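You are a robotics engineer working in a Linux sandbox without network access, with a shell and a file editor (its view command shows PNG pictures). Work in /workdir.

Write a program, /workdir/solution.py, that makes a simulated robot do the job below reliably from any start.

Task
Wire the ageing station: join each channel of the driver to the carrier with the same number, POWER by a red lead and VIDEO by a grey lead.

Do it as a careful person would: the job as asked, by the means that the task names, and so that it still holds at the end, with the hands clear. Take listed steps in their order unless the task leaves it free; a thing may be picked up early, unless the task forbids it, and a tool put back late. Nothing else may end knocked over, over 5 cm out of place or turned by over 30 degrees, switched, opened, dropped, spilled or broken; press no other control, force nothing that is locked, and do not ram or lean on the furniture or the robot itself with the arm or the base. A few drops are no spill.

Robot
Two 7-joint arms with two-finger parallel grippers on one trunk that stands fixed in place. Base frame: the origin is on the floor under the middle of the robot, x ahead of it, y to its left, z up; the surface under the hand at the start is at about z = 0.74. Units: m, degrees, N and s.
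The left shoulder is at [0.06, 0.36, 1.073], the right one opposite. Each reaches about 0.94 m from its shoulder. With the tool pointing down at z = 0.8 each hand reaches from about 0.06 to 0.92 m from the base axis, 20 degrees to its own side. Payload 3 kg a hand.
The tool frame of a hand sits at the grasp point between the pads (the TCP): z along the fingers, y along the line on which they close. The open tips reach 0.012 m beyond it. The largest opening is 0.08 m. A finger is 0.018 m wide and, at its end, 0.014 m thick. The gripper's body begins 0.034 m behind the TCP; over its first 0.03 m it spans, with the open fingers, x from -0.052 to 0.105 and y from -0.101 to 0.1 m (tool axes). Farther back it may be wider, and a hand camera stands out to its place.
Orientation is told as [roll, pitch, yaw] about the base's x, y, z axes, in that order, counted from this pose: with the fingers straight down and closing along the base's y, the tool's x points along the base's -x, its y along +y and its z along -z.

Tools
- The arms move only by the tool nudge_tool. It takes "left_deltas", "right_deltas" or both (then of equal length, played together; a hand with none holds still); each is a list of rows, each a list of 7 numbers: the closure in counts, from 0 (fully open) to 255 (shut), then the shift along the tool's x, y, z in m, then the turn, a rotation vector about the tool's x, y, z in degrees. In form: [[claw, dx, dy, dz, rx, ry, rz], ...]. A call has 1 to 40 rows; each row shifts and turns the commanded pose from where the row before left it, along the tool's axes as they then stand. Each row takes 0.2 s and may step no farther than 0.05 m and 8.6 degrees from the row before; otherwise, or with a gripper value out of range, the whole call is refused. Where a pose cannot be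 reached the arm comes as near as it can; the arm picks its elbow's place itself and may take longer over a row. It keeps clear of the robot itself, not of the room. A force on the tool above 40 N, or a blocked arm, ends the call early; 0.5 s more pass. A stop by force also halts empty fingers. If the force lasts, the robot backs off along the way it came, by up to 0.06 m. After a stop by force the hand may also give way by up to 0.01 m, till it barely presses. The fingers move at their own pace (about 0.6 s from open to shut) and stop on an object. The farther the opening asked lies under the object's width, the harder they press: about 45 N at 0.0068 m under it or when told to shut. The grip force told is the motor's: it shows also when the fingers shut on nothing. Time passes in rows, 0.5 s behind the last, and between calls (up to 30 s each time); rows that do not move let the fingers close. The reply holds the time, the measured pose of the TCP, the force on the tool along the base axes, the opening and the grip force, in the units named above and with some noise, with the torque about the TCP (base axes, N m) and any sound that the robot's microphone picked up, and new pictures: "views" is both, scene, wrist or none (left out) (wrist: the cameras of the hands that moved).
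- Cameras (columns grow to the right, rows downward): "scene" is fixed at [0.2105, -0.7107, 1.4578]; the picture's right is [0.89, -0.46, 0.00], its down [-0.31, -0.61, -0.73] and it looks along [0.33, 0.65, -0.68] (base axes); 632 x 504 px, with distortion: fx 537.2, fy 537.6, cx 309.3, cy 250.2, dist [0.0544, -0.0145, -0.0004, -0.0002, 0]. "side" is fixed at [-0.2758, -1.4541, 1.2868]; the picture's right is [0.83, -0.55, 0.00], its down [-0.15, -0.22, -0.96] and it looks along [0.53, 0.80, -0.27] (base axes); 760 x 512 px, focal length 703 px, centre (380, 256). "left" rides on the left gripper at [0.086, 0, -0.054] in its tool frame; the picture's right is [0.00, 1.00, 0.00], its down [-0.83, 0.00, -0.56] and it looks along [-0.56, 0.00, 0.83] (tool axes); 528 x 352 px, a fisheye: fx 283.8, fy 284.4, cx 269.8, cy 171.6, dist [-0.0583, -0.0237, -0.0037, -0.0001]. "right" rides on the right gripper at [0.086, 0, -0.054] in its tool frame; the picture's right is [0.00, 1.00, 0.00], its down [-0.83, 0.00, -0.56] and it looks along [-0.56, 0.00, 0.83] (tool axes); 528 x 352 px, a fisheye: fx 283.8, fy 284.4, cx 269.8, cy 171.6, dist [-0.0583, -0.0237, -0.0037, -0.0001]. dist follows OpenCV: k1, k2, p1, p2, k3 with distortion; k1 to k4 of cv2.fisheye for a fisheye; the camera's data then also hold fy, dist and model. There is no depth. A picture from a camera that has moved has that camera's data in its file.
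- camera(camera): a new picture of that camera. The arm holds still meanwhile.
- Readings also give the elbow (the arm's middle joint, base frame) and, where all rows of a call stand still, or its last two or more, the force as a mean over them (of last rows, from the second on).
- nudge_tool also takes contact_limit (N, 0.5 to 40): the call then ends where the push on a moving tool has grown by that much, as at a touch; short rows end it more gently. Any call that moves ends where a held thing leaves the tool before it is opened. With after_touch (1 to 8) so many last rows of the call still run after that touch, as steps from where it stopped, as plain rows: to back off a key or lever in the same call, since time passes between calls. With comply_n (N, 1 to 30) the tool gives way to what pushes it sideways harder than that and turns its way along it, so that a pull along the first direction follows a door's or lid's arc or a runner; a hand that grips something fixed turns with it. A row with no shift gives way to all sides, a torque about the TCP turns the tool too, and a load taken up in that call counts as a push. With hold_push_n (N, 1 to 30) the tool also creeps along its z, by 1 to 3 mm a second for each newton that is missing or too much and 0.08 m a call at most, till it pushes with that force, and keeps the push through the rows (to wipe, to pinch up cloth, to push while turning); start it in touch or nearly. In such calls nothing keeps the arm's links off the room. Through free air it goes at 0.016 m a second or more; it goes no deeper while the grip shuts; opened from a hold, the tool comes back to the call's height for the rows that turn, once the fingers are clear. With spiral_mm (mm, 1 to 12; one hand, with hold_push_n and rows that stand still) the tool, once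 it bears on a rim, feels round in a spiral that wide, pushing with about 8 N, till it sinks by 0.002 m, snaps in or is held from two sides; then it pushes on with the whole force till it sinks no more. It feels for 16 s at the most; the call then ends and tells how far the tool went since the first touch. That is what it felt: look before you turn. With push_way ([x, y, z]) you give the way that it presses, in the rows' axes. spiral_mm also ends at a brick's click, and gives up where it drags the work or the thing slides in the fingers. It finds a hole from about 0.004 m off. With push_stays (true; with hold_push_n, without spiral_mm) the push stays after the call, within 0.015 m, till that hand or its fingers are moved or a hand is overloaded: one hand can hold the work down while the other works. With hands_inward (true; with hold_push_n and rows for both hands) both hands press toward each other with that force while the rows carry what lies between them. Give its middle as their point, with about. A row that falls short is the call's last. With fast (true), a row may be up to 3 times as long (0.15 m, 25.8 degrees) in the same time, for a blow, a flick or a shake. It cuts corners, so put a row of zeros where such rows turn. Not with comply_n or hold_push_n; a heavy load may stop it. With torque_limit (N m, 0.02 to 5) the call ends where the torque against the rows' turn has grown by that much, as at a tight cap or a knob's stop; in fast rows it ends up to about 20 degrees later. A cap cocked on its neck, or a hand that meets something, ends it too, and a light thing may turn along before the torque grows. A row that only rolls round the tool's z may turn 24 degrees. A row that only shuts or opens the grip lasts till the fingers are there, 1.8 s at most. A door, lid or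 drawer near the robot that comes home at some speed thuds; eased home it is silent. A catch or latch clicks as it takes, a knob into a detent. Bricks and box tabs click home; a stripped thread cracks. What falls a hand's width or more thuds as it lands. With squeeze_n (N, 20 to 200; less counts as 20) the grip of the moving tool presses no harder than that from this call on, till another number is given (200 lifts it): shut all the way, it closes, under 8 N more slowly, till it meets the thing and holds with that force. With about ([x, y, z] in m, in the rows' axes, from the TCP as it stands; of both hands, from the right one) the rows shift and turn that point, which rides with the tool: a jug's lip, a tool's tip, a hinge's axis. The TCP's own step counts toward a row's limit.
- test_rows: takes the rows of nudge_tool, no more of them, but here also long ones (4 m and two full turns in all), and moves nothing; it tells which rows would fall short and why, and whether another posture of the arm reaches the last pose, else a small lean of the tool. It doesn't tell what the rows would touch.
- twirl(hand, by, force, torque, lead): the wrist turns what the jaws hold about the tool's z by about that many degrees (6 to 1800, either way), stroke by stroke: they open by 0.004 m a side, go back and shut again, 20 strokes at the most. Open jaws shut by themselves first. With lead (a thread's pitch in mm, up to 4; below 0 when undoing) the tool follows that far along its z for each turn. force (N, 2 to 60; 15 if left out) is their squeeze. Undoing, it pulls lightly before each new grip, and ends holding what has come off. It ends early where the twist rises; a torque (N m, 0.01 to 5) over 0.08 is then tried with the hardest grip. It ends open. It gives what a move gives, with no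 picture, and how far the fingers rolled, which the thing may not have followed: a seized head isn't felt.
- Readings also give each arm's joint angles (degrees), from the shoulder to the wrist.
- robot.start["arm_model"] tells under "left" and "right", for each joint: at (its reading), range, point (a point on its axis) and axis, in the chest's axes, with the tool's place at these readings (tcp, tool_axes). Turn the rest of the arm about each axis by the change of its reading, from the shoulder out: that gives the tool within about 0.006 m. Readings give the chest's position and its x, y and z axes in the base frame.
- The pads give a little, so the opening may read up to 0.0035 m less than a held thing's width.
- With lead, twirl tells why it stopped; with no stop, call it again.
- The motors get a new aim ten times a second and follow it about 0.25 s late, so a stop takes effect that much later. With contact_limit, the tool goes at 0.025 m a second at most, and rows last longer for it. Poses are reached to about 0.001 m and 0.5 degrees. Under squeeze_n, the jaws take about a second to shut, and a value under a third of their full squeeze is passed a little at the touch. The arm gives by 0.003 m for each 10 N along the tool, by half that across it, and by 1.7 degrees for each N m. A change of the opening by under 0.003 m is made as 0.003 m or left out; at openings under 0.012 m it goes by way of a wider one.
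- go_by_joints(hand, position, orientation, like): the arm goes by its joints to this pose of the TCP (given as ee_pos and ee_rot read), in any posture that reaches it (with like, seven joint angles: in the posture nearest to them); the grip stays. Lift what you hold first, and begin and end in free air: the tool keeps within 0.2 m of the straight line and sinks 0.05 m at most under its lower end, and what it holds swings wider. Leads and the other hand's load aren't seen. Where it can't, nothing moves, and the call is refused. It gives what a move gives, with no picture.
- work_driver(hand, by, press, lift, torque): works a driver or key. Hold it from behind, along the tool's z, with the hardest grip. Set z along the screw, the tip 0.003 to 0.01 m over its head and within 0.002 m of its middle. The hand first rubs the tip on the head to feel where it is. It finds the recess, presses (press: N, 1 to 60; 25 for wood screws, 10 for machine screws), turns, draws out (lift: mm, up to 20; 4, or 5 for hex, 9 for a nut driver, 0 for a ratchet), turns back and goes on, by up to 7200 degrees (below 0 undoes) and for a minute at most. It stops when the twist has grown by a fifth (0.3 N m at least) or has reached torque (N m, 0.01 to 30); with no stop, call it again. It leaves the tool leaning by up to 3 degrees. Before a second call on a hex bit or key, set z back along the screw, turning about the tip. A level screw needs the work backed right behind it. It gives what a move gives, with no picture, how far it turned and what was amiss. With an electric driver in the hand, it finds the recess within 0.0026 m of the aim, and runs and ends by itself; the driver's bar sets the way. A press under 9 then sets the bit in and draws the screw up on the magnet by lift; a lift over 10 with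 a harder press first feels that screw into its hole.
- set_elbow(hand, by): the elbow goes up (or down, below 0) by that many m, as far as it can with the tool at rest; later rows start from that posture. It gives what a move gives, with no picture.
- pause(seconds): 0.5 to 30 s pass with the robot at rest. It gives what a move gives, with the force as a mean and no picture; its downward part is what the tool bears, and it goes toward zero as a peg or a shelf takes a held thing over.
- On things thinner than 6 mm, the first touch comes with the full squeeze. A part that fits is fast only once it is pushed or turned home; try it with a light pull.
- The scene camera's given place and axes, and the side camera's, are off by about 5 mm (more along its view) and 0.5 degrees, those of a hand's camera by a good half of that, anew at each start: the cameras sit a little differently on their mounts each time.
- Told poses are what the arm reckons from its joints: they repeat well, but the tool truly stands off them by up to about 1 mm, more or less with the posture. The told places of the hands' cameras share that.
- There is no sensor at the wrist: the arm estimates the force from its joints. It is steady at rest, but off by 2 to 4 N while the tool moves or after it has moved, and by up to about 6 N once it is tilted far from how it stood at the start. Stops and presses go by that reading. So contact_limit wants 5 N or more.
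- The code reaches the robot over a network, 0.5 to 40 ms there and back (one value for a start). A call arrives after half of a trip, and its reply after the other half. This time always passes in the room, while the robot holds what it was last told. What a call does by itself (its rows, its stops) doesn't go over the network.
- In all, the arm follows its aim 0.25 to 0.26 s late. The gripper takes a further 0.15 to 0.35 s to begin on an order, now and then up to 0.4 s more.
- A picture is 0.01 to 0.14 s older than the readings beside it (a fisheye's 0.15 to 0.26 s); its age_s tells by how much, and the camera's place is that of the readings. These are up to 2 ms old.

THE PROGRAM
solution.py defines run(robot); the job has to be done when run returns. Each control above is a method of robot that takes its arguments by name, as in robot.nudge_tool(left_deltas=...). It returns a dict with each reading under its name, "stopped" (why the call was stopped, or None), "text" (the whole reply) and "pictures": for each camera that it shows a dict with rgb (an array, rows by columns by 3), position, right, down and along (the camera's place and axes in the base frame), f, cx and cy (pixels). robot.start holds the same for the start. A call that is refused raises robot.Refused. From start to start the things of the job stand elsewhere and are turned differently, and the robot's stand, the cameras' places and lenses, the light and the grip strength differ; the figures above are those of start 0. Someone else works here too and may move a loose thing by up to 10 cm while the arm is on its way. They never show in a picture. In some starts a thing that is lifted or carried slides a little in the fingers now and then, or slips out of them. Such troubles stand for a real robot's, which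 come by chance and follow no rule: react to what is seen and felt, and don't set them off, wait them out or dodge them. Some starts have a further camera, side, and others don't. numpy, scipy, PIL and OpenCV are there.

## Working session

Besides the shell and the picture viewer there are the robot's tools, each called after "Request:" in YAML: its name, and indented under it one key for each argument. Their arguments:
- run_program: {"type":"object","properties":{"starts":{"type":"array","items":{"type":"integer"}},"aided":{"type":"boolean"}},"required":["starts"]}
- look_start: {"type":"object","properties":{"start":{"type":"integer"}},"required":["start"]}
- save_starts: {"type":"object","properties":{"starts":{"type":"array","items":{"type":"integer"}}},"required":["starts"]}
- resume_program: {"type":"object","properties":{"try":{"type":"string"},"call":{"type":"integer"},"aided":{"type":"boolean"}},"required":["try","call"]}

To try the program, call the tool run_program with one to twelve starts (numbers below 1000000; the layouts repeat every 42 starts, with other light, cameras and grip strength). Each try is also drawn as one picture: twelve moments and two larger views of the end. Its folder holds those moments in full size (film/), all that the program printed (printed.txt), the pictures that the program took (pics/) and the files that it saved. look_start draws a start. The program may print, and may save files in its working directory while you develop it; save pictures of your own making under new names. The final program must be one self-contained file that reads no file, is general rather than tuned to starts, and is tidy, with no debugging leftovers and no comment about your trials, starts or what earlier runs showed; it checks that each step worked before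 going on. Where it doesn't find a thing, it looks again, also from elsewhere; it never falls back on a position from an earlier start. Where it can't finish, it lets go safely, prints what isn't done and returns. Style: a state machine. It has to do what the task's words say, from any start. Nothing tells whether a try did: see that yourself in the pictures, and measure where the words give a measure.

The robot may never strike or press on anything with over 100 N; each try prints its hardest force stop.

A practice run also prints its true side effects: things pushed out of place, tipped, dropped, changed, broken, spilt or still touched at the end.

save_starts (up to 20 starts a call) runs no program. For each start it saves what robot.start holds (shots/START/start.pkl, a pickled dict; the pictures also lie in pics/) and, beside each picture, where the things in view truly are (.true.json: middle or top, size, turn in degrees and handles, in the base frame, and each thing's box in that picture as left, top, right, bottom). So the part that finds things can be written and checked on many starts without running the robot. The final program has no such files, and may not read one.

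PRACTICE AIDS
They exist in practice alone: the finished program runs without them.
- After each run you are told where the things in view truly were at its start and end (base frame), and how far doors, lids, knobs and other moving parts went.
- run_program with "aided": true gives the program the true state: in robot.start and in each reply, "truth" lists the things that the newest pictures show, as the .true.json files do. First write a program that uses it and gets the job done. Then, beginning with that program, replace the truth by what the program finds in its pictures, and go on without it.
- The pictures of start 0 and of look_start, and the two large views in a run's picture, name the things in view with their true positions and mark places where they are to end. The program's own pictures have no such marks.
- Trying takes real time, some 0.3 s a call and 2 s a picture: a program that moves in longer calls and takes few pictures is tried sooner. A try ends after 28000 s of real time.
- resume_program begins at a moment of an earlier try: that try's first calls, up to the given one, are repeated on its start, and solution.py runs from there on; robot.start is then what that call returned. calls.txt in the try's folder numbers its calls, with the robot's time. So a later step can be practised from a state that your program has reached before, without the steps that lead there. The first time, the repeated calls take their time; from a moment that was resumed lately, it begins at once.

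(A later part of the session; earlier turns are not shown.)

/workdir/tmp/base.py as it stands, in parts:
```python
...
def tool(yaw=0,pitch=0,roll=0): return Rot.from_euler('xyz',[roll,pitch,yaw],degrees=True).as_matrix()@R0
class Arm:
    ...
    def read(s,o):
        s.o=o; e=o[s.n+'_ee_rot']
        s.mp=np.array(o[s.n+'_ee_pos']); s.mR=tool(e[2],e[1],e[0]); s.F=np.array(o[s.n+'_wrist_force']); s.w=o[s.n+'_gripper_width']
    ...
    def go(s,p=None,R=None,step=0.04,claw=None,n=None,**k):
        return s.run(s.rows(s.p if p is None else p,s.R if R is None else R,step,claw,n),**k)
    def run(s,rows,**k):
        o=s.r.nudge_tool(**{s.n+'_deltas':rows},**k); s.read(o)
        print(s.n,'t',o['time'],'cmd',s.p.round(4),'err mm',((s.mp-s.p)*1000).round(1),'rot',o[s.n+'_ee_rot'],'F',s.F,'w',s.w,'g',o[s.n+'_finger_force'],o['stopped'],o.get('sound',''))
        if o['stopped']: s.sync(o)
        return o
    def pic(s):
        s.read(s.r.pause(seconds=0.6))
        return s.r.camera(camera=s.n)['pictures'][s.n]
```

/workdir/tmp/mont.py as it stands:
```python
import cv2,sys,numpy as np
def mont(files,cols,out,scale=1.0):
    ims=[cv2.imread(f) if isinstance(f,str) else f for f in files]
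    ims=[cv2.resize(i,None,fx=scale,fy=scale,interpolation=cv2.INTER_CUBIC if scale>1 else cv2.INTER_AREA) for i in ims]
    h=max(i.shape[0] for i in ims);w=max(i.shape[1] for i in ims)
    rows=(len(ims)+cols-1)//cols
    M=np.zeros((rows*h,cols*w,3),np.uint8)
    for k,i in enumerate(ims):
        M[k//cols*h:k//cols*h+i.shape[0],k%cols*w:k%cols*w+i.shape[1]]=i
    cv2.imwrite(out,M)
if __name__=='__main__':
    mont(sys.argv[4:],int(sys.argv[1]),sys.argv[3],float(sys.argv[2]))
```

```bash
cd /workdir; D=$(ls -d runs/* | tail -1); grep -v -E '^(right_|chest|left_elb|left_joint)' $D/printed.txt | cut -c1-260; python3 tmp/mont.py 4 0.9 tmp/m.png $(ls $D/pics/*.png | grep -v -E '/000|scene')
```

```text
right t 2.8 cmd [ 0.56 -0.27  0.88] err mm [-0.3  0.   0.4] rot [0.2, -25.1, 80.0] F [-0.3 -0.8 -0.2] w 0.0799 g 0.0 None 
left t 4.5 cmd [0.5897 0.1253 0.82  ] err mm [-0.1  0.  -0.2] rot [-0.1, 0.1, -5.1] F [ 0.2 -1.2  0.3] w 0.0281 g 0.1 None 
left t 5.4 cmd [0.5897 0.1253 0.765 ] err mm [0.7 0.1 0.5] rot [-0.1, 0.0, -5.0] F [-0.2 -0.1  1.7] w 0.0281 g 0.0 None 
left t 6.5 cmd [0.5897 0.1253 0.7535] err mm [ 0.4 -0.3  0.3] rot [-0.1, 0.0, -5.0] F [-0.7 -0.6  0.9] w 0.0281 g 0.0 None 
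left t 8.7 cmd [0.5897 0.1253 0.7535] err mm [ 0.3 -0.2  0.3] rot [-0.1, 0.0, -5.0] F [-0.7 -0.6  1. ] w 0.0151 g 44.9 None 
left t 11.0 cmd [0.5897 0.1253 0.8   ] err mm [-0.3  0.4 -0.3] rot [-0.1, 0.1, -5.0] F [ 1.2 -1.  -0.8] w 0.0151 g 44.8 None 
[([0.596, 0.171, 0.746], -95.0, 90, [0.016, 0.012, 0.051], [0.74, 0.752]), ([0.592, 0.125, 0.792], -95.0, 90, [0.016, 0.012, 0.051], [0.786, 0.798])]
left t 14.6 cmd [ 0.602 -0.055  0.8  ] err mm [ 0.4 -0.3  0.3] rot [0.2, 0.0, 0.0] F [-1.1 -0.8  0.2] w 0.0151 g 45.5 None 
left t 15.3 cmd [ 0.606  -0.055   0.7815] err mm [ 0.6 -0.1  0.5] rot [0.2, 0.0, -0.1] F [-1.2 -0.7  1.6] w 0.0151 g 45.2 None 
[([0.6, 0.164, 0.746], -51.0, 90, [0.016, 0.012, 0.051], [0.74, 0.752]), ([0.609, -0.055, 0.774], -90.0, 90, [0.016, 0.012, 0.051], [0.768, 0.78])]
left t 18.3 cmd [ 0.612  -0.055   0.7815] err mm [ 0.4 -0.2  0.5] rot [0.2, 0.0, -0.1] F [-1.2 -0.3  0.1] w 0.0151 g 44.3 None 
left t 19.0 cmd [ 0.6135 -0.055   0.7815] err mm [0.1 0.3 0.3] rot [0.2, 0.0, -0.1] F [-1.  -1.2 -0.2] w 0.0151 g 44.8 None 
left t 19.7 cmd [ 0.615  -0.055   0.7815] err mm [-0.5 -0.3  0. ] rot [0.2, 0.0, -0.1] F [-1.4 -1.  -0.4] w 0.0151 g 45.4 None 
left t 20.4 cmd [ 0.6165 -0.055   0.7815] err mm [-0.3  0.1  0.5] rot [0.2, 0.0, 0.0] F [-3.3 -0.8  2.2] w 0.0151 g 45.1 None 
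left t 21.3 cmd [ 0.618  -0.055   0.7815] err mm [ 0.1 -0.3  1.1] rot [0.2, -0.1, -0.1] F [-3.5 -1.2  2.5] w 0.0151 g 45.0 None 
left t 22.0 cmd [ 0.6195 -0.055   0.7815] err mm [-1.  -0.3  1. ] rot [0.2, -0.1, -0.1] F [-5.3 -1.1  3.3] w 0.0151 g 45.0 None 
left t 22.7 cmd [ 0.621  -0.055   0.7815] err mm [-1.8 -0.2  1.2] rot [0.2, 0.0, -0.1] F [-7.9  0.8  4.1] w 0.0151 g 44.7 None 
left t 23.4 cmd [ 0.6225 -0.055   0.7815] err mm [-1.1 -0.2  1.2] rot [0.2, 0.0, -0.1] F [-6.3  0.6  3.7] w 0.0151 g 44.9 None 
left t 24.1 cmd [ 0.624  -0.055   0.7815] err mm [-2.1 -0.3  1.3] rot [0.2, 0.1, -0.1] F [-10.2   1.8   4.7] w 0.0151 g 45.5 None 
left t 24.9 cmd [ 0.6255 -0.055   0.7815] err mm [-3.7 -0.4  1.2] rot [0.2, 0.1, -0.1] F [-11.2   2.1   4.8] w 0.0151 g 44.8 None 
left t 25.6 cmd [ 0.627  -0.055   0.7815] err mm [-4.7 -0.3  1.2] rot [0.2, 0.2, -0.1] F [-14.2   2.6   5.6] w 0.0151 g 44.7 None 
left t 26.3 cmd [ 0.6285 -0.055   0.7815] err mm [-5.3 -0.2  1.4] rot [0.2, 0.3, -0.1] F [-17.6   4.4   6.7] w 0.0151 g 44.7 None 
left t 27.0 cmd [ 0.63   -0.055   0.7815] err mm [-6.4 -0.3  1.5] rot [0.1, 0.4, 0.0] F [-19.5   5.6   7.1] w 0.0151 g 44.7 None 
left t 27.7 cmd [ 0.6315 -0.055   0.7815] err mm [-6.3 -0.4  1.3] rot [0.1, 0.5, -0.1] F [-19.    4.2   7.2] w 0.0151 g 45.2 None 
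left t 28.4 cmd [ 0.633  -0.055   0.7815] err mm [-5.8 -0.2  1.3] rot [0.1, 0.5, -0.1] F [-18.1   4.7   7.8] w 0.0151 g 44.6 None 
left t 29.1 cmd [ 0.6345 -0.055   0.7815] err mm [-6.5 -0.1  1.6] rot [0.1, 0.5, -0.1] F [-20.    4.6   8.2] w 0.0151 g 45.3 None 
time: 29.1
left_ee_pos: [0.628, -0.0551, 0.7831]
left_ee_rot: [0.1, 0.5, -0.1]
left_wrist_force: [-20.0, 4.6, 8.2]
left_ft_torque: [0.0, 0.08, 0.01]
left_gripper_width: 0.0151
left_finger_force: 45.3
left joints allow a turn about the tool's z of: [270.0, -100.0]
[([0.599, 0.164, 0.746], -54.0, 90, [0.016, 0.012, 0.051], [0.74, 0.752]), ([0.63, -0.055, 0.775], -90.0, 92, [0.016, 0.012, 0.051], [0.768, 0.782])]
left t 32.3 cmd [ 0.6295 -0.055   0.7815] err mm [-1.5 -0.1  1.6] rot [0.1, 0.4, -0.1] F [-6.8  1.7  4.2] w 0.0151 g 45.4 None 
left t 33.9 cmd [ 0.6295 -0.055   0.7815] err mm [-1.5  0.   1.6] rot [0.1, 0.6, -0.1] F [-0.3 -0.3  1.2] w 0.0211 g 0.1 None 
left t 34.8 cmd [ 0.6295 -0.055   0.8415] err mm [-0.2  0.5 -0.7] rot [-0.1, 0.2, -0.1] F [-0.6  0.9 -0.1] w 0.0211 g 0.1 None 
[([0.599, 0.164, 0.746], -54.0, 90, [0.016, 0.012, 0.051], [0.74, 0.752]), ([0.63, -0.055, 0.775], -90.0, 92, [0.016, 0.012, 0.051], [0.769, 0.782])]
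left t 38.3 cmd [0.55 0.05 0.92] err mm [-0.1 -0.2 -0.6] rot [-0.2, 0.0, -0.1] F [-1.1 -0.6 -1. ] w 0.0211 g 0.1 None 
```

View /workdir/tmp/m.png

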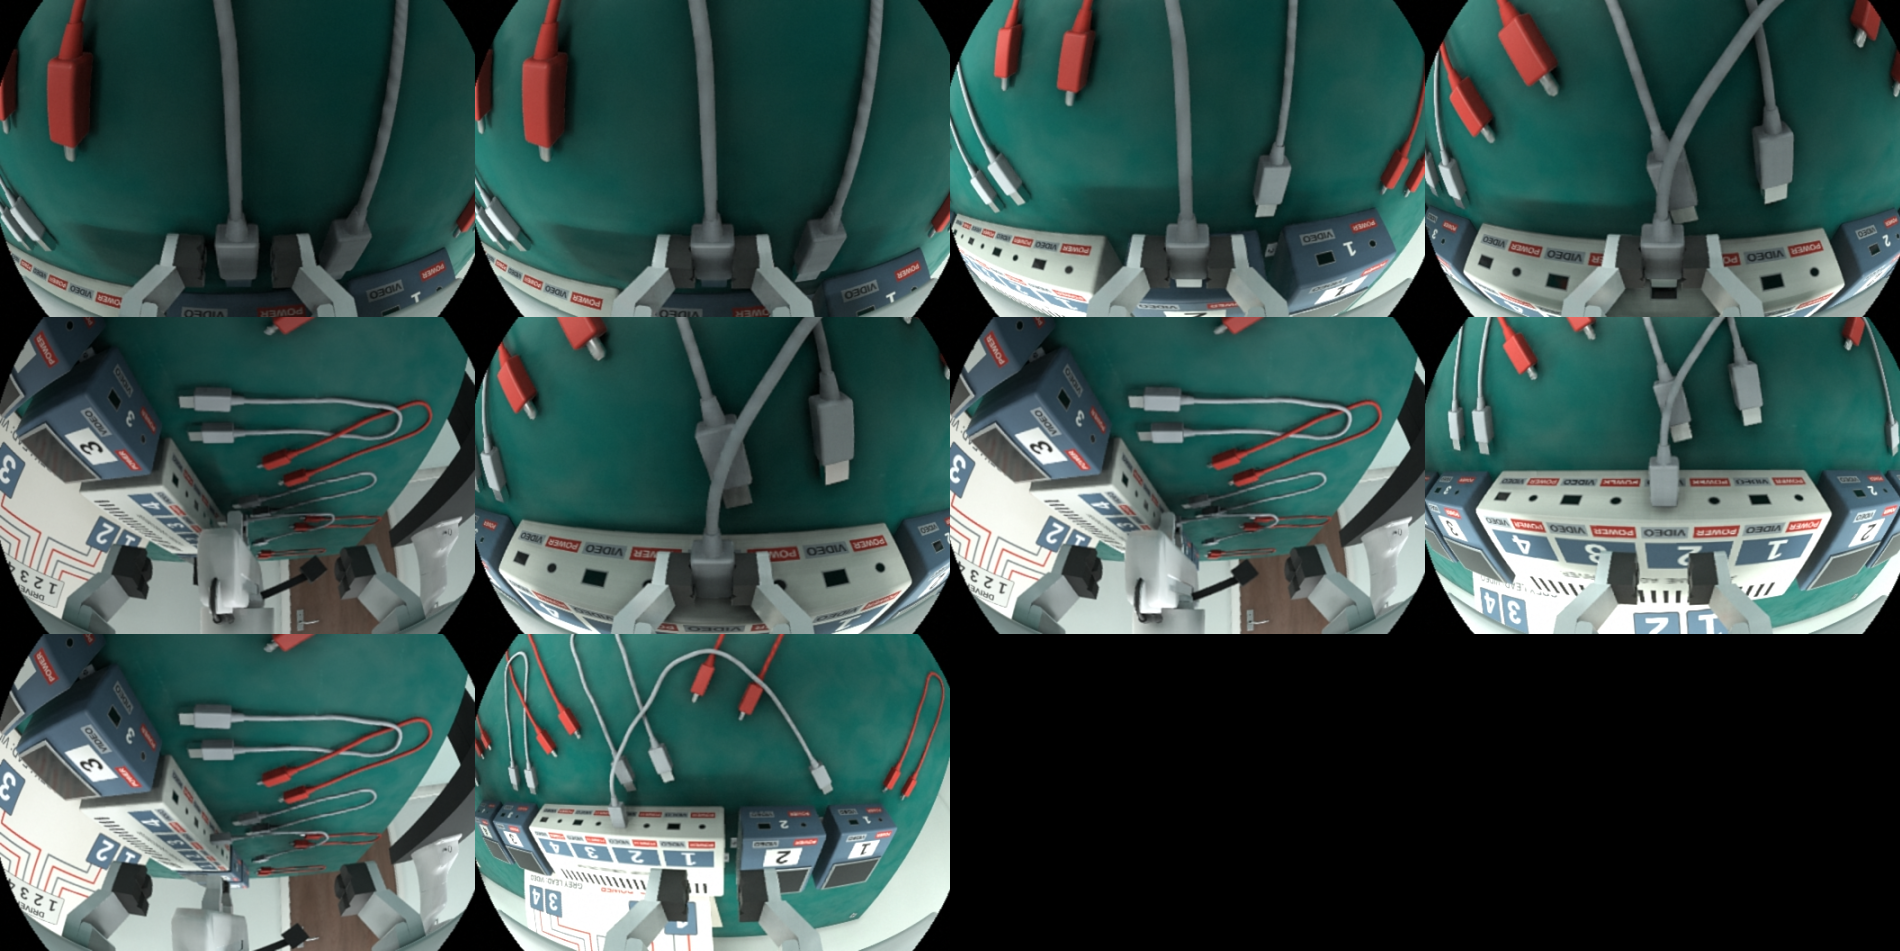

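```bash
cd /workdir; python3 - <<'E'
s=open('tmp/base.py').read()
s=s.replace("o['stopped'],o.get('sound',''))","o['stopped'] or '',[l for l in o['text'].split('\\n') if not l.startswith(('left','right','chest','time'))] or '')")
open('tmp/base.py','w').write(s)
E
cat tmp/base.py > solution.py; cat >> solution.py <<'E'
def claw(w): return int(round(255*(1-w/0.08)))
def plugs(o,name):
    return [t for t in o['truth'] if t['name']==name]
def show(robot,name):
    o=robot.camera(camera='left')
    print([(t['centre'],t['yaw'],t['tilt'],t['foot_top_z']) for t in plugs(o,name)][:4])
    return o
def job(robot,L,R,t,hole,side=0,dz=0,dy=0):
    grey='grey' in t['name']
    yaw=t['yaw']+90; a=np.array([np.cos(np.radians(yaw)),np.sin(np.radians(yaw)),0])
    c=np.array(t['centre'])-(0.0033 if grey else 0.0013)*a
    L.go([c[0],c[1],0.83],tool(yaw),claw=claw(0.026))
    L.go([c[0],c[1],0.765]); 
    L.go([c[0],c[1],0.7535],step=0.005,contact_limit=8)
    L.go(claw=255,n=1)
    L.go([c[0],c[1],0.82],step=0.02)
    z=0.7535+0.029+dz; y=hole[1]+dy
    L.go([hole[0]-0.04,y,0.82],tool(),step=0.02); 
    L.go([hole[0]-0.036,y,z]); L.pic()
    for k in range(30):
        o=L.go([hole[0]-0.026+0.0015*k,y,z],n=1)
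        if o['stopped']: break
        if L.F[0]<-34: break
    L.pic(); show(robot,t['name'])
    L.go([L.mp[0],y,z],n=2)
    for k in range(3): L.go(L.p-[0.001,0,0],n=1)
    L.go([L.mp[0],y,z],n=2)
    L.go(L.p+[0,side*0.002,0],claw=claw(0.0205 if grey else 0.0165),n=1); L.go(n=4); L.pic()
    L.go(L.p+[0,0,0.06]); L.pic()
    return show(robot,t['name'])
def run(robot):
    L=Arm(robot,'left');R=Arm(robot,'right')
    R.go([0.4,-0.55,1.05],tool())
    t=plugs(robot.start,'grey plug')[1]
    o=job(robot,L,R,t,[0.642,-0.055])
    o=robot.camera(camera='scene')
    o=job(robot,L,R,plugs(o,'grey plug')[0],[0.642,0.0995])
    o=robot.camera(camera='scene')
    o=job(robot,L,R,plugs(o,'red plug')[3],[0.642,-0.025],1)
    o=robot.camera(camera='scene')
    o=job(robot,L,R,plugs(o,'red plug')[2],[0.642,0.1437],1,dy=0.001)
    L.go([0.55,0.05,0.92]); L.pic()
E
```

```text
(no output)
```

Request:
run_program:
  starts: [0]
  aided: true

```text
start 0: the program ran to its end; ended at 138 s after 172 calls; force stops 0; side effects: none; picture: runs/008_start0/film.png
truly, at the start (base frame, m): red lead middle [0.506, 0.325, 0.743]; red plug middle [0.612, 0.319, 0.746], turned -106.0 degrees; red plug middle [0.599, 0.275, 0.746], turned -106.0 degrees; red lead middle [0.413, 0.1, 0.743]; red plug middle [0.517, 0.081, 0.746], turned -113.0 degrees; red plug middle [0.499, 0.039, 0.746], turned -113.0 degrees; red lead middle [0.445, -0.173, 0.743]; red plug middle [0.528, -0.106, 0.746], turned -64.0 degrees; red plug middle [0.548, -0.148, 0.746], turned -63.0 degrees; red lead middle [0.438, -0.372, 0.744]; red plug middle [0.523, -0.303, 0.746], turned -58.0 degrees; red plug middle [0.533, -0.342, 0.746], turned -59.0 degrees; grey lead middle [0.489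, 0.156, 0.743]; grey plug middle [0.596, 0.171, 0.746], turned -95.0 degrees; grey plug middle [0.593, 0.125, 0.746], turned -95.0 degrees; grey lead middle [0.485, -0.056, 0.743]
truly, at the end (base frame, m): red lead middle [0.506, 0.325, 0.743]; red plug middle [0.612, 0.319, 0.746], turned -106.0 degrees; red plug middle [0.599, 0.275, 0.746], turned -106.0 degrees; red lead middle [0.526, 0.06, 0.753]; red plug middle [0.629, 0.144, 0.776], turned -91.0 degrees; red plug middle [0.612, -0.017, 0.746], turned -80.0 degrees; red lead middle [0.445, -0.173, 0.743]; red plug middle [0.528, -0.106, 0.746], turned -64.0 degrees; red plug middle [0.548, -0.148, 0.746], turned -63.0 degrees; red lead middle [0.438, -0.372, 0.744]; red plug middle [0.523, -0.303, 0.746], turned -58.0 degrees; red plug middle [0.533, -0.342, 0.746], turned -59.0 degrees; grey lead middle [0.562, -0.025, 0.76]; grey plug middle [0.629, 0.085, 0.746], turned -7.0 degrees; grey plug middle [0.63, -0.055, 0.776], turned -89.0 degrees; grey lead middle [0.485, -0.055, 0.743]
t 119.9 cmd [0.628  0.1447 0.7825] err mm [-3.6 -0.8  0.8] rot [0.3, 0.4, 0.0] F [-10.9  -1.1   5.7] w 0.0111 g 44.9  
left t 120.6 cmd [0.6295 0.1447 0.7825] err mm [-4.  -0.8  0.6] rot [0.4, 0.4, 0.0] F [-10.6  -0.6   5.8] w 0.0111 g 45.1  ['heard: snap']
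left t 121.3 cmd [0.631  0.1447 0.7825] err mm [-4.5 -0.8  0.5] rot [0.4, 0.5, 0.0] F [-12.8  -1.3   6.7] w 0.0111 g 44.8  
left t 122.0 cmd [0.6325 0.1447 0.7825] err mm [-6.  -0.9  0.5] rot [0.4, 0.5, 0.1] F [-18.3   0.3   8.2] w 0.0111 g 44.6  
left t 122.8 cmd [0.634  0.1447 0.7825] err mm [-7.5 -0.9  0.5] rot [0.4, 0.6, 0.0] F [-22.3   0.    9.3] w 0.0111 g 44.4  
left t 123.5 cmd [0.6355 0.1447 0.7825] err mm [-8.9 -0.9  0.4] rot [0.5, 0.6, 0.0] F [-25.3   1.5  10.5] w 0.0111 g 45.7  
left t 124.2 cmd [0.637  0.1447 0.7825] err mm [-10.4  -0.9   0.4] rot [0.5, 0.9, 0.0] F [-32.    2.8  11.9] w 0.0111 g 45.1  
left t 124.9 cmd [0.6385 0.1447 0.7825] err mm [-11.8  -0.9   0.4] rot [0.6, 1.1, -0.1] F [-35.9   2.5  13.3] w 0.0111 g 44.6  
[([0.612, 0.319, 0.746], -106.0, 90, [0.74, 0.752]), ([0.599, 0.275, 0.746], -106.0, 90, [0.74, 0.752]), ([0.629, 0.144, 0.776], -90.0, 90, [0.77, 0.782]), ([0.612, -0.017, 0.746], -80.0, 89, [0.74, 0.753])]
left t 126.9 cmd [0.6267 0.1447 0.7825] err mm [-0.2 -0.9  0.1] rot [0.3, 0.3, 0.0] F [-1.3 -1.   2. ] w 0.0111 g 45.1  
left t 127.7 cmd [0.6257 0.1447 0.7825] err mm [ 0.8 -0.8  0.1] rot [0.3, 0.2, 0.0] F [ 1.3 -1.9  1.5] w 0.0111 g 44.6  
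left t 128.4 cmd [0.6247 0.1447 0.7825] err mm [ 1.8 -0.8  0. ] rot [0.2, 0.1, 0.0] F [ 3.9 -3.1  0.3] w 0.0111 g 44.6  
left t 129.1 cmd [0.6237 0.1447 0.7825] err mm [ 2.7 -0.8  0. ] rot [0.2, 0.0, 0.0] F [ 7.5 -3.  -0.8] w 0.0111 g 45.2  
left t 130.0 cmd [0.6264 0.1447 0.7825] err mm [ 0.  -0.8  0.1] rot [0.2, 0.1, 0.0] F [ 1.3 -2.   1.5] w 0.0111 g 45.1  
left t 131.2 cmd [0.6264 0.1467 0.7825] err mm [-1.  -0.3 -0.9] rot [0.2, 0.1, 0.0] F [-1.2 -1.2 -0.6] w 0.017 g 0.5  
left t 132.5 cmd [0.6264 0.1467 0.7825] err mm [-0.9 -0.3 -0.6] rot [0.2, 0.1, 0.0] F [-1.  -1.1 -0.5] w 0.017 g 0.3  
left t 134.7 cmd [0.6264 0.1467 0.8425] err mm [-0.5 -0.4 -0.3] rot [0.3, 0.1, 0.0] F [-1.1  0.1  0.7] w 0.017 g 0.1  
[([0.612, 0.319, 0.746], -106.0, 90, [0.74, 0.752]), ([0.599, 0.275, 0.746], -106.0, 90, [0.74, 0.752]), ([0.629, 0.144, 0.776], -91.0, 90, [0.77, 0.782]), ([0.612, -0.017, 0.746], -80.0, 89, [0.74, 0.753])]
left t 137.2 cmd [0.55 0.05 0.92] err mm [ 0.3 -1.1 -0.3] rot [0.3, 0.0, 0.1] F [-0.8 -0.8 -0.4] w 0.017 g 0.1
```

```bash
cd /workdir; D=$(ls -d runs/* | tail -1); cut -c6-230 $D/printed.txt | sed 's/  */ /g; s/rot \[[^]]*\]//; s/err mm//' | awk 'NR>14'; python3 tmp/mont.py 4 0.9 tmp/m.png $(ls $D/pics/*.png | grep -v -E '/000|scene' | awk 'NR%5!=0')
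```

```text
t 17.9 cmd [ 0.625 -0.055 0.7825]  [-1.9 -0.3 0.9]  F [-10.1 0.8 5. ] w 0.0151 g 45.1 
t 18.6 cmd [ 0.6265 -0.055 0.7825]  [-3. -0.3 0.9]  F [-11.7 1.3 5.2] w 0.0151 g 44.3 
t 19.3 cmd [ 0.628 -0.055 0.7825]  [-3.9 -0.1 0.9]  F [-13.4 3. 5.4] w 0.0151 g 45.0 
t 20.0 cmd [ 0.6295 -0.055 0.7825]  [-2.9 -0.2 0.9]  F [-11. 1.7 4.9] w 0.0151 g 44.6 
t 20.7 cmd [ 0.631 -0.055 0.7825]  [-3. -0.1 0.8]  F [-11.3 2.1 5.6] w 0.0151 g 45.0 ['heard: snap']
t 21.4 cmd [ 0.6325 -0.055 0.7825]  [-4.2 -0.1 0.8]  F [-14.3 2.7 6. ] w 0.0151 g 45.4 
t 22.1 cmd [ 0.634 -0.055 0.7825]  [-5.7 -0.1 0.8]  F [-18.7 3.3 7.1] w 0.0151 g 45.6 
t 22.9 cmd [ 0.6355 -0.055 0.7825]  [-7.2 -0.2 0.8]  F [-25.1 5.5 9.2] w 0.0151 g 44.5 
t 23.6 cmd [ 0.637 -0.055 0.7825]  [-8.7 -0.2 0.8]  F [-27.8 7.2 9.9] w 0.0151 g 44.9 
t 24.3 cmd [ 0.6385 -0.055 0.7825]  [-10.1 -0.2 0.7]  F [-31. 7.2 11. ] w 0.0151 g 44.9 
t 25.0 cmd [ 0.64 -0.055 0.7825]  [-11.6 -0.2 0.7]  F [-36.4 9. 13.1] w 0.0151 g 45.2 
601, 0.162, 0.746], -56.0, 90, [0.74, 0.752]), ([0.631, -0.055, 0.776], -90.0, 90, [0.77, 0.782])]
t 27.0 cmd [ 0.6285 -0.055 0.7825]  [-0.2 -0.1 0.5]  F [-1.8 -1.4 2.8] w 0.0151 g 45.4 
t 27.8 cmd [ 0.6275 -0.055 0.7825]  [ 0.8 -0.1 0.4]  F [-1.5 -1.4 3.3] w 0.0151 g 45.1 
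t 28.5 cmd [ 0.6265 -0.055 0.7825]  [ 1.8 -0.1 0.4]  F [ 1.4 -3.2 2.4] w 0.0151 g 45.4 
t 29.2 cmd [ 0.6255 -0.055 0.7825]  [ 2.7 -0.1 0.4]  F [ 5.9 -4.2 -0.5] w 0.0151 g 45.0 
t 30.1 cmd [ 0.6282 -0.055 0.7825]  [ 0. -0.1 0.4]  F [-1.4 -1.4 3.4] w 0.0151 g 45.0 
t 31.4 cmd [ 0.6282 -0.055 0.7825]  [0. 0. 0.3]  F [-1. -0.4 0.6] w 0.02 g 0.1 
t 32.7 cmd [ 0.6282 -0.055 0.7825]  [ 0.1 -0.1 0.1]  F [-1. -0.5 0.6] w 0.02 g 0.1 
t 34.8 cmd [ 0.6282 -0.055 0.8425]  [-0.1 -0.2 -0.5]  F [-0.5 0.8 -0.1] w 0.02 g 0.0 
601, 0.162, 0.746], -56.0, 90, [0.74, 0.752]), ([0.63, -0.055, 0.776], -90.0, 91, [0.769, 0.782])]
t 37.6 cmd [0.5983 0.1602 0.83 ]  [ 0.1 -0.1 0.5]  F [ 0.1 -0.8 -0.1] w 0.0259 g 0.1 
t 38.5 cmd [0.5983 0.1602 0.765 ]  [0. 0.3 0. ]  F [-1.3 -0.3 0.2] w 0.0259 g 0.1 
t 39.9 cmd [0.5983 0.1602 0.7535]  [0.4 0. 6. ]  F [-1.1 0. 1.4] w 0.0259 g 0.1 stopped in row 3 (left hand): the force on the tool changed by as much as was asked; the commanded pose now lies 
t 40.8 cmd [0.5987 0.1602 0.7595]  [ 0.1 -0.2 0.4]  F [-0.8 -1. 0.6] w 0.0146 g 45.0 
t 42.1 cmd [0.5983 0.1602 0.82 ]  [-0.2 -0.1 -0.7]  F [-0.5 0.4 0.8] w 0.0146 g 44.8 
t 43.6 cmd [0.602 0.0995 0.82 ]  [-0.1 -0.9 -1.1]  F [ 0.4 -0.4 -0.1] w 0.0146 g 45.2 
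t 44.3 cmd [0.606 0.0995 0.7825]  [ 0.3 -0.4 -0.3]  F [-0.2 -0.4 -0.2] w 0.0146 g 44.7 
t 46.1 cmd [0.616 0.0995 0.7825]  [-0.8 -0.3 -0.7]  F [-1.4 0.2 -0.6] w 0.0146 g 44.0 
t 46.9 cmd [0.6175 0.0995 0.7825]  [-2.2 -0.5 -1. ]  F [-7.4 1. 1. ] w 0.0146 g 45.5 
t 47.6 cmd [0.619 0.0995 0.7825]  [-3.7 -0.6 -1.2]  F [-11.3 1.1 2.4] w 0.0146 g 44.7 
t 48.3 cmd [0.6205 0.0995 0.7825]  [-5.1 -0.5 -1.1]  F [-16.7 2.3 2.2] w 0.0146 g 45.2 
t 49.0 cmd [0.622 0.0995 0.7825]  [-6.6 -0.9 -1.9]  F [-20.2 3.3 4.7] w 0.0146 g 44.7 
t 49.7 cmd [0.6235 0.0995 0.7825]  [-8.1 -0.9 -1.8]  F [-23.6 3.7 5. ] w 0.0146 g 44.7 
t 50.4 cmd [0.625 0.0995 0.7825]  [-9.5 -0.9 -1.9]  F [-26.9 3.4 5.7] w 0.0146 g 44.9 
t 51.1 cmd [0.6265 0.0995 0.7825]  [-10.6 -1. -2.4]  F [-28.1 4.3 5.7] w 0.0146 g 45.0 
t 51.9 cmd [0.628 0.0995 0.7825]  [-10.9 -0.8 -2.6]  F [-31.1 3.8 5.4] w 0.0149 g 44.9 
t 52.6 cmd [0.6295 0.0995 0.7825]  [-11.5 -1. -3. ]  F [-31.9 4.4 5.5] w 0.0146 g 44.8 
t 53.3 cmd [0.631 0.0995 0.7825]  [-11.4 -1.2 -3.4]  F [-31.7 3.3 6.1] w 0.0146 g 44.4 
t 54.0 cmd [0.6325 0.0995 0.7825]  [-12.2 -1.1 -3.4]  F [-32.6 3.2 4.7] w 0.0146 g 45.0 
t 54.7 cmd [0.634 0.0995 0.7825]  [-12.4 -1.1 -3.3]  F [-34. 3.8 4.9] w 0.0146 g 45.3 
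t 55.5 cmd [0.6355 0.0995 0.7825]  [-12.1 -1.2 -3.8]  F [-32.5 4.2 4. ] w 0.0146 g 45.0 
t 56.2 cmd [0.637 0.0995 0.7825]  [-11.5 -1.2 -4.1]  F [-30.9 4.8 4.5] w 0.0146 g 45.3 
t 56.9 cmd [0.6385 0.0995 0.7825]  [-11.8 -1.3 -4.1]  F [-31.5 3.3 4.7] w 0.0146 g 44.6 
t 57.6 cmd [0.64 0.0995 0.7825]  [-11.7 -1.3 -4.1]  F [-31.2 2.4 4.2] w 0.0146 g 45.0 
t 58.3 cmd [0.6415 0.0995 0.7825]  [-11.8 -1.4 -4.3]  F [-31.1 2.9 3.2] w 0.0146 g 45.0 
t 59.0 cmd [0.643 0.0995 0.7825]  [-11.5 -1.3 -4.3]  F [-31. 2.7 2.4] w 0.0146 g 45.0 
t 59.7 cmd [0.6445 0.0995 0.7825]  [-11.4 -1.5 -4. ]  F [-31.4 2.1 1.7] w 0.0146 g 44.6 
t 60.5 cmd [0.646 0.0995 0.7825]  [-12.9 -1.5 -4. ]  F [-34.3 2.9 3.8] w 0.0146 g 44.6 
617, 0.098, 0.766], -90.0, 89, [0.76, 0.772]), ([0.63, -0.055, 0.776], -90.0, 91, [0.769, 0.782])]
t 62.5 cmd [0.6333 0.0995 0.7825]  [-0.1 -0.4 -1.5]  F [-1.6 -1.3 -0.8] w 0.0146 g 44.9 
t 63.2 cmd [0.6323 0.0995 0.7825]  [ 0.2 0.1 -0.2]  F [ 0.3 -0.4 -0.2] w 0.0146 g 44.7 
t 63.9 cmd [0.6313 0.0995 0.7825]  [ 0. -0.7 -1. ]  F [ 1.2 -0.8 0.1] w 0.0146 g 45.2 
t 64.6 cmd [0.6303 0.0995 0.7825]  [ 0.1 -0.5 -0.6]  F [-0.3 -0.6 -0.8] w 0.0146 g 45.1 
t 65.5 cmd [0.6304 0.0995 0.7825]  [-0.1 -0.5 -0.8]  F [-0.4 -0.6 -0.7] w 0.0146 g 45.3 
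t 66.7 cmd [0.6304 0.0995 0.7825]  [-0.1 -0.5 -0.8]  F [-0.4 -0.6 -0.7] w 0.0208 g 0.2 
t 68.0 cmd [0.6304 0.0995 0.7825]  [-0.1 -0.5 -0.8]  F [-0.4 -0.5 -0.6] w 0.0208 g 0.1 
t 70.0 cmd [0.6304 0.0995 0.8425]  [-0.2 -0.8 -0.8]  F [-0.7 -0.2 0.9] w 0.0208 g 0.2 
616, 0.098, 0.747], -60.0, 87, [0.739, 0.754]), ([0.63, -0.055, 0.776], -90.0, 91, [0.769, 0.782])]
t 72.5 cmd [0.4978 0.0395 0.83 ]  [-0.3 -0.5 -0.1]  F [ 0.3 -1.2 0.6] w 0.0257 g 0.1 
t 73.4 cmd [0.4978 0.0395 0.765 ]  [-0.3 -0.7 -0.5]  F [-1.2 -0.7 1.3] w 0.0257 g 0.0 
t 74.5 cmd [0.4978 0.0395 0.7535]  [ 0.7 -0.7 2.3]  F [-0.2 -0.6 5.7] w 0.0257 g 0.0 
t 80.0 cmd [0.4978 0.0395 0.7535]  [ 0.2 -1. 2.8]  F [-1.5 -2.5 7.1] w 0.0124 g 45.0 
t 81.3 cmd [0.4978 0.0395 0.82 ]  [-0. -0.6 -0.1]  F [-1. -0.3 -0.2] w 0.0124 g 45.0 
t 83.2 cmd [ 0.602 -0.025 0.82 ]  [-0.2 -0.6 -0.3]  F [-1. -0.7 0.9] w 0.0124 g 45.0 
t 84.0 cmd [ 0.606 -0.025 0.7825]  [-0.1 -0.1 -0.6]  F [-1.9 0.4 -0.4] w 0.0124 g 45.0 
t 85.8 cmd [ 0.616 -0.025 0.7825]  [-0.1 0. -1.1]  F [-1.7 -0.1 -0.4] w 0.0124 g 44.7 
t 86.5 cmd [ 0.6175 -0.025 0.7825]  [ 0.3 0. -0.8]  F [-1.3 -0.5 -0.9] w 0.0124 g 45.7 
t 87.2 cmd [ 0.619 -0.025 0.7825]  [-0.7 -0.5 -0.9]  F [-2.5 -0.4 0. ] w 0.0124 g 45.4 
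t 87.9 cmd [ 0.6205 -0.025 0.7825]  [-2.2 -0.9 -1.1]  F [-7.2 0.5 0.9] w 0.0124 g 45.0 
t 88.7 cmd [ 0.622 -0.025 0.7825]  [-3.7 -1. -1.2]  F [-11. 1. 2.4] w 0.0124 g 45.1 
t 89.4 cmd [ 0.6235 -0.025 0.7825]  [-5.2 -1.1 -1.3]  F [-14.9 1.6 3.3] w 0.0124 g 45.3 
t 90.1 cmd [ 0.625 -0.025 0.7825]  [-6.7 -1.2 -1.6]  F [-20.1 2.2 5.1] w 0.0124 g 45.3 
t 90.8 cmd [ 0.6265 -0.025 0.7825]  [-8.2 -1.2 -1.7]  F [-23.5 2.8 6.1] w 0.0124 g 45.0 
t 91.5 cmd [ 0.628 -0.025 0.7825]  [-9.7 -1.3 -1.7]  F [-25.7 3.8 6.3] w 0.0124 g 44.9 
t 92.2 cmd [ 0.6295 -0.025 0.7825]  [-11.1 -1.5 -2.1]  F [-28.5 3.9 7. ] w 0.0124 g 45.6 
t 92.9 cmd [ 0.631 -0.025 0.7825]  [-12.6 -1.6 -2.1]  F [-34.7 5.2 8.9] w 0.0124 g 45.3 
612, 0.319, 0.746], -106.0, 90, [0.74, 0.752]), ([0.599, 0.275, 0.746], -106.0, 90, [0.74, 0.752]), ([0.528, 0.081, 0.746], -44.0, 90, [0.74, 0.752]), ([0.619, -0.026, 0.77], -89.0, 88, [0.764, 0.777])]
t 95.0 cmd [ 0.6186 -0.025 0.7825]  [-0.3 0.2 -1.4]  F [-3.3 -2. -1.1] w 0.0124 g 44.8 
t 95.7 cmd [ 0.6176 -0.025 0.7825]  [ 0.4 -0.3 -1.4]  F [-1.3 -1.6 -0.2] w 0.0124 g 45.1 
t 96.4 cmd [ 0.6166 -0.025 0.7825]  [ 0.4 -0.1 -1.2]  F [-1.3 -1.6 0.3] w 0.0124 g 44.5 
t 97.1 cmd [ 0.6156 -0.025 0.7825]  [ 0.2 -0.5 -1. ]  F [-1.2 -0.7 0.2] w 0.0124 g 44.6 
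t 98.0 cmd [ 0.6158 -0.025 0.7825]  [ 0.1 -0.5 -1.1]  F [-1.3 -0.8 0.2] w 0.0124 g 44.9 
t 99.3 cmd [ 0.6158 -0.023 0.7825]  [ 0. -0.3 -0.8]  F [-0.4 -1.3 -0.1] w 0.0162 g 0.0 
t 100.6 cmd [ 0.6158 -0.023 0.7825]  [ 0. -0.2 -0.9]  F [-0.4 -1.2 -0.2] w 0.0162 g 0.1 
t 102.6 cmd [ 0.6158 -0.023 0.8425]  [-0.5 -0.4 -1.8]  F [-0.5 -0.4 0.4] w 0.0162 g 0.1 
612, 0.319, 0.746], -106.0, 90, [0.74, 0.752]), ([0.599, 0.275, 0.746], -106.0, 90, [0.74, 0.752]), ([0.528, 0.081, 0.746], -43.0, 90, [0.74, 0.752]), ([0.613, -0.016, 0.746], -82.0, 90, [0.74, 0.752])]
t 105.5 cmd [0.5271 0.08 0.83 ]  [ 0.1 -0.8 -0.3]  F [-1.2 -0.9 1. ] w 0.0262 g 0.1 
t 106.4 cmd [0.5271 0.08 0.765 ]  [-0.2 -0.5 -0.4]  F [-1.8 -0.2 0.4] w 0.0262 g 0.0 
t 107.5 cmd [0.5271 0.08 0.7535]  [-0.2 -0.5 -0.7]  F [-1.2 -0.9 0.5] w 0.0262 g 0.2 
t 108.6 cmd [0.5271 0.08 0.7535]  [-0.2 -0.4 -0.4]  F [-1.1 -0.8 1.9] w 0.0111 g 44.8 
t 109.9 cmd [0.5271 0.08 0.82 ]  [-0.6 -0.6 -0.1]  F [-1.4 -1.1 -0.2] w 0.0111 g 44.5 
t 111.6 cmd [0.602 0.1447 0.82 ]  [-0.4 -0.9 -0.2]  F [-1.3 -0.8 1.2] w 0.0111 g 45.1 
t 112.4 cmd [0.606 0.1447 0.7825]  [-0.8 -0.6 0. ]  F [-0.1 -0.3 0.9] w 0.0111 g 45.4 
t 114.2 cmd [0.616 0.1447 0.7825]  [-0.9 0.2 -0.4]  F [-1.4 -0.9 0.1] w 0.0111 g 44.9 
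t 114.9 cmd [0.6175 0.1447 0.7825]  [-0.6 -0.1 -0.4]  F [-0.5 -0.1 -1.4] w 0.0111 g 44.8 
t 115.6 cmd [0.619 0.1447 0.7825]  [-1. -0.6 0.6]  F [-3.6 -1.4 3.1] w 0.0111 g 45.2 
t 116.3 cmd [0.6205 0.1447 0.7825]  [-1.4 -0.7 0.6]  F [-5.6 -0.5 3.2] w 0.0111 g 44.6 
t 117.0 cmd [0.622 0.1447 0.7825]  [-2. -0.7 0.8]  F [-7.9 0.3 4.4] w 0.0111 g 44.9 
t 117.8 cmd [0.6235 0.1447 0.7825]  [-2.7 -0.6 0.5]  F [-8.7 -1.4 4.7] w 0.0111 g 44.6 
t 118.5 cmd [0.625 0.1447 0.7825]  [-3.4 -0.8 0.7]  F [-10.5 -0.1 5.4] w 0.0111 g 45.0 
t 119.2 cmd [0.6265 0.1447 0.7825]  [-4. -0.9 0.7]  F [-12.8 0. 6.4] w 0.0111 g 44.7 
t 119.9 cmd [0.628 0.1447 0.7825]  [-3.6 -0.8 0.8]  F [-10.9 -1.1 5.7] w 0.0111 g 44.9 
t 120.6 cmd [0.6295 0.1447 0.7825]  [-4. -0.8 0.6]  F [-10.6 -0.6 5.8] w 0.0111 g 45.1 ['heard: snap']
t 121.3 cmd [0.631 0.1447 0.7825]  [-4.5 -0.8 0.5]  F [-12.8 -1.3 6.7] w 0.0111 g 44.8 
t 122.0 cmd [0.6325 0.1447 0.7825]  [-6. -0.9 0.5]  F [-18.3 0.3 8.2] w 0.0111 g 44.6 
t 122.8 cmd [0.634 0.1447 0.7825]  [-7.5 -0.9 0.5]  F [-22.3 0. 9.3] w 0.0111 g 44.4 
t 123.5 cmd [0.6355 0.1447 0.7825]  [-8.9 -0.9 0.4]  F [-25.3 1.5 10.5] w 0.0111 g 45.7 
t 124.2 cmd [0.637 0.1447 0.7825]  [-10.4 -0.9 0.4]  F [-32. 2.8 11.9] w 0.0111 g 45.1 
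t 124.9 cmd [0.6385 0.1447 0.7825]  [-11.8 -0.9 0.4]  F [-35.9 2.5 13.3] w 0.0111 g 44.6 
612, 0.319, 0.746], -106.0, 90, [0.74, 0.752]), ([0.599, 0.275, 0.746], -106.0, 90, [0.74, 0.752]), ([0.629, 0.144, 0.776], -90.0, 90, [0.77, 0.782]), ([0.612, -0.017, 0.746], -80.0, 89, [0.74, 0.753])]
t 126.9 cmd [0.6267 0.1447 0.7825]  [-0.2 -0.9 0.1]  F [-1.3 -1. 2. ] w 0.0111 g 45.1 
t 127.7 cmd [0.6257 0.1447 0.7825]  [ 0.8 -0.8 0.1]  F [ 1.3 -1.9 1.5] w 0.0111 g 44.6 
t 128.4 cmd [0.6247 0.1447 0.7825]  [ 1.8 -0.8 0. ]  F [ 3.9 -3.1 0.3] w 0.0111 g 44.6 
t 129.1 cmd [0.6237 0.1447 0.7825]  [ 2.7 -0.8 0. ]  F [ 7.5 -3. -0.8] w 0.0111 g 45.2 
t 130.0 cmd [0.6264 0.1447 0.7825]  [ 0. -0.8 0.1]  F [ 1.3 -2. 1.5] w 0.0111 g 45.1 
t 131.2 cmd [0.6264 0.1467 0.7825]  [-1. -0.3 -0.9]  F [-1.2 -1.2 -0.6] w 0.017 g 0.5 
t 132.5 cmd [0.6264 0.1467 0.7825]  [-0.9 -0.3 -0.6]  F [-1. -1.1 -0.5] w 0.017 g 0.3 
t 134.7 cmd [0.6264 0.1467 0.8425]  [-0.5 -0.4 -0.3]  F [-1.1 0.1 0.7] w 0.017 g 0.1 
612, 0.319, 0.746], -106.0, 90, [0.74, 0.752]), ([0.599, 0.275, 0.746], -106.0, 90, [0.74, 0.752]), ([0.629, 0.144, 0.776], -91.0, 90, [0.77, 0.782]), ([0.612, -0.017, 0.746], -80.0, 89, [0.74, 0.753])]
t 137.2 cmd [0.55 0.05 0.92]  [ 0.3 -1.1 -0.3]  F [-0.8 -0.8 -0.4] w 0.017 g 0.1 
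```

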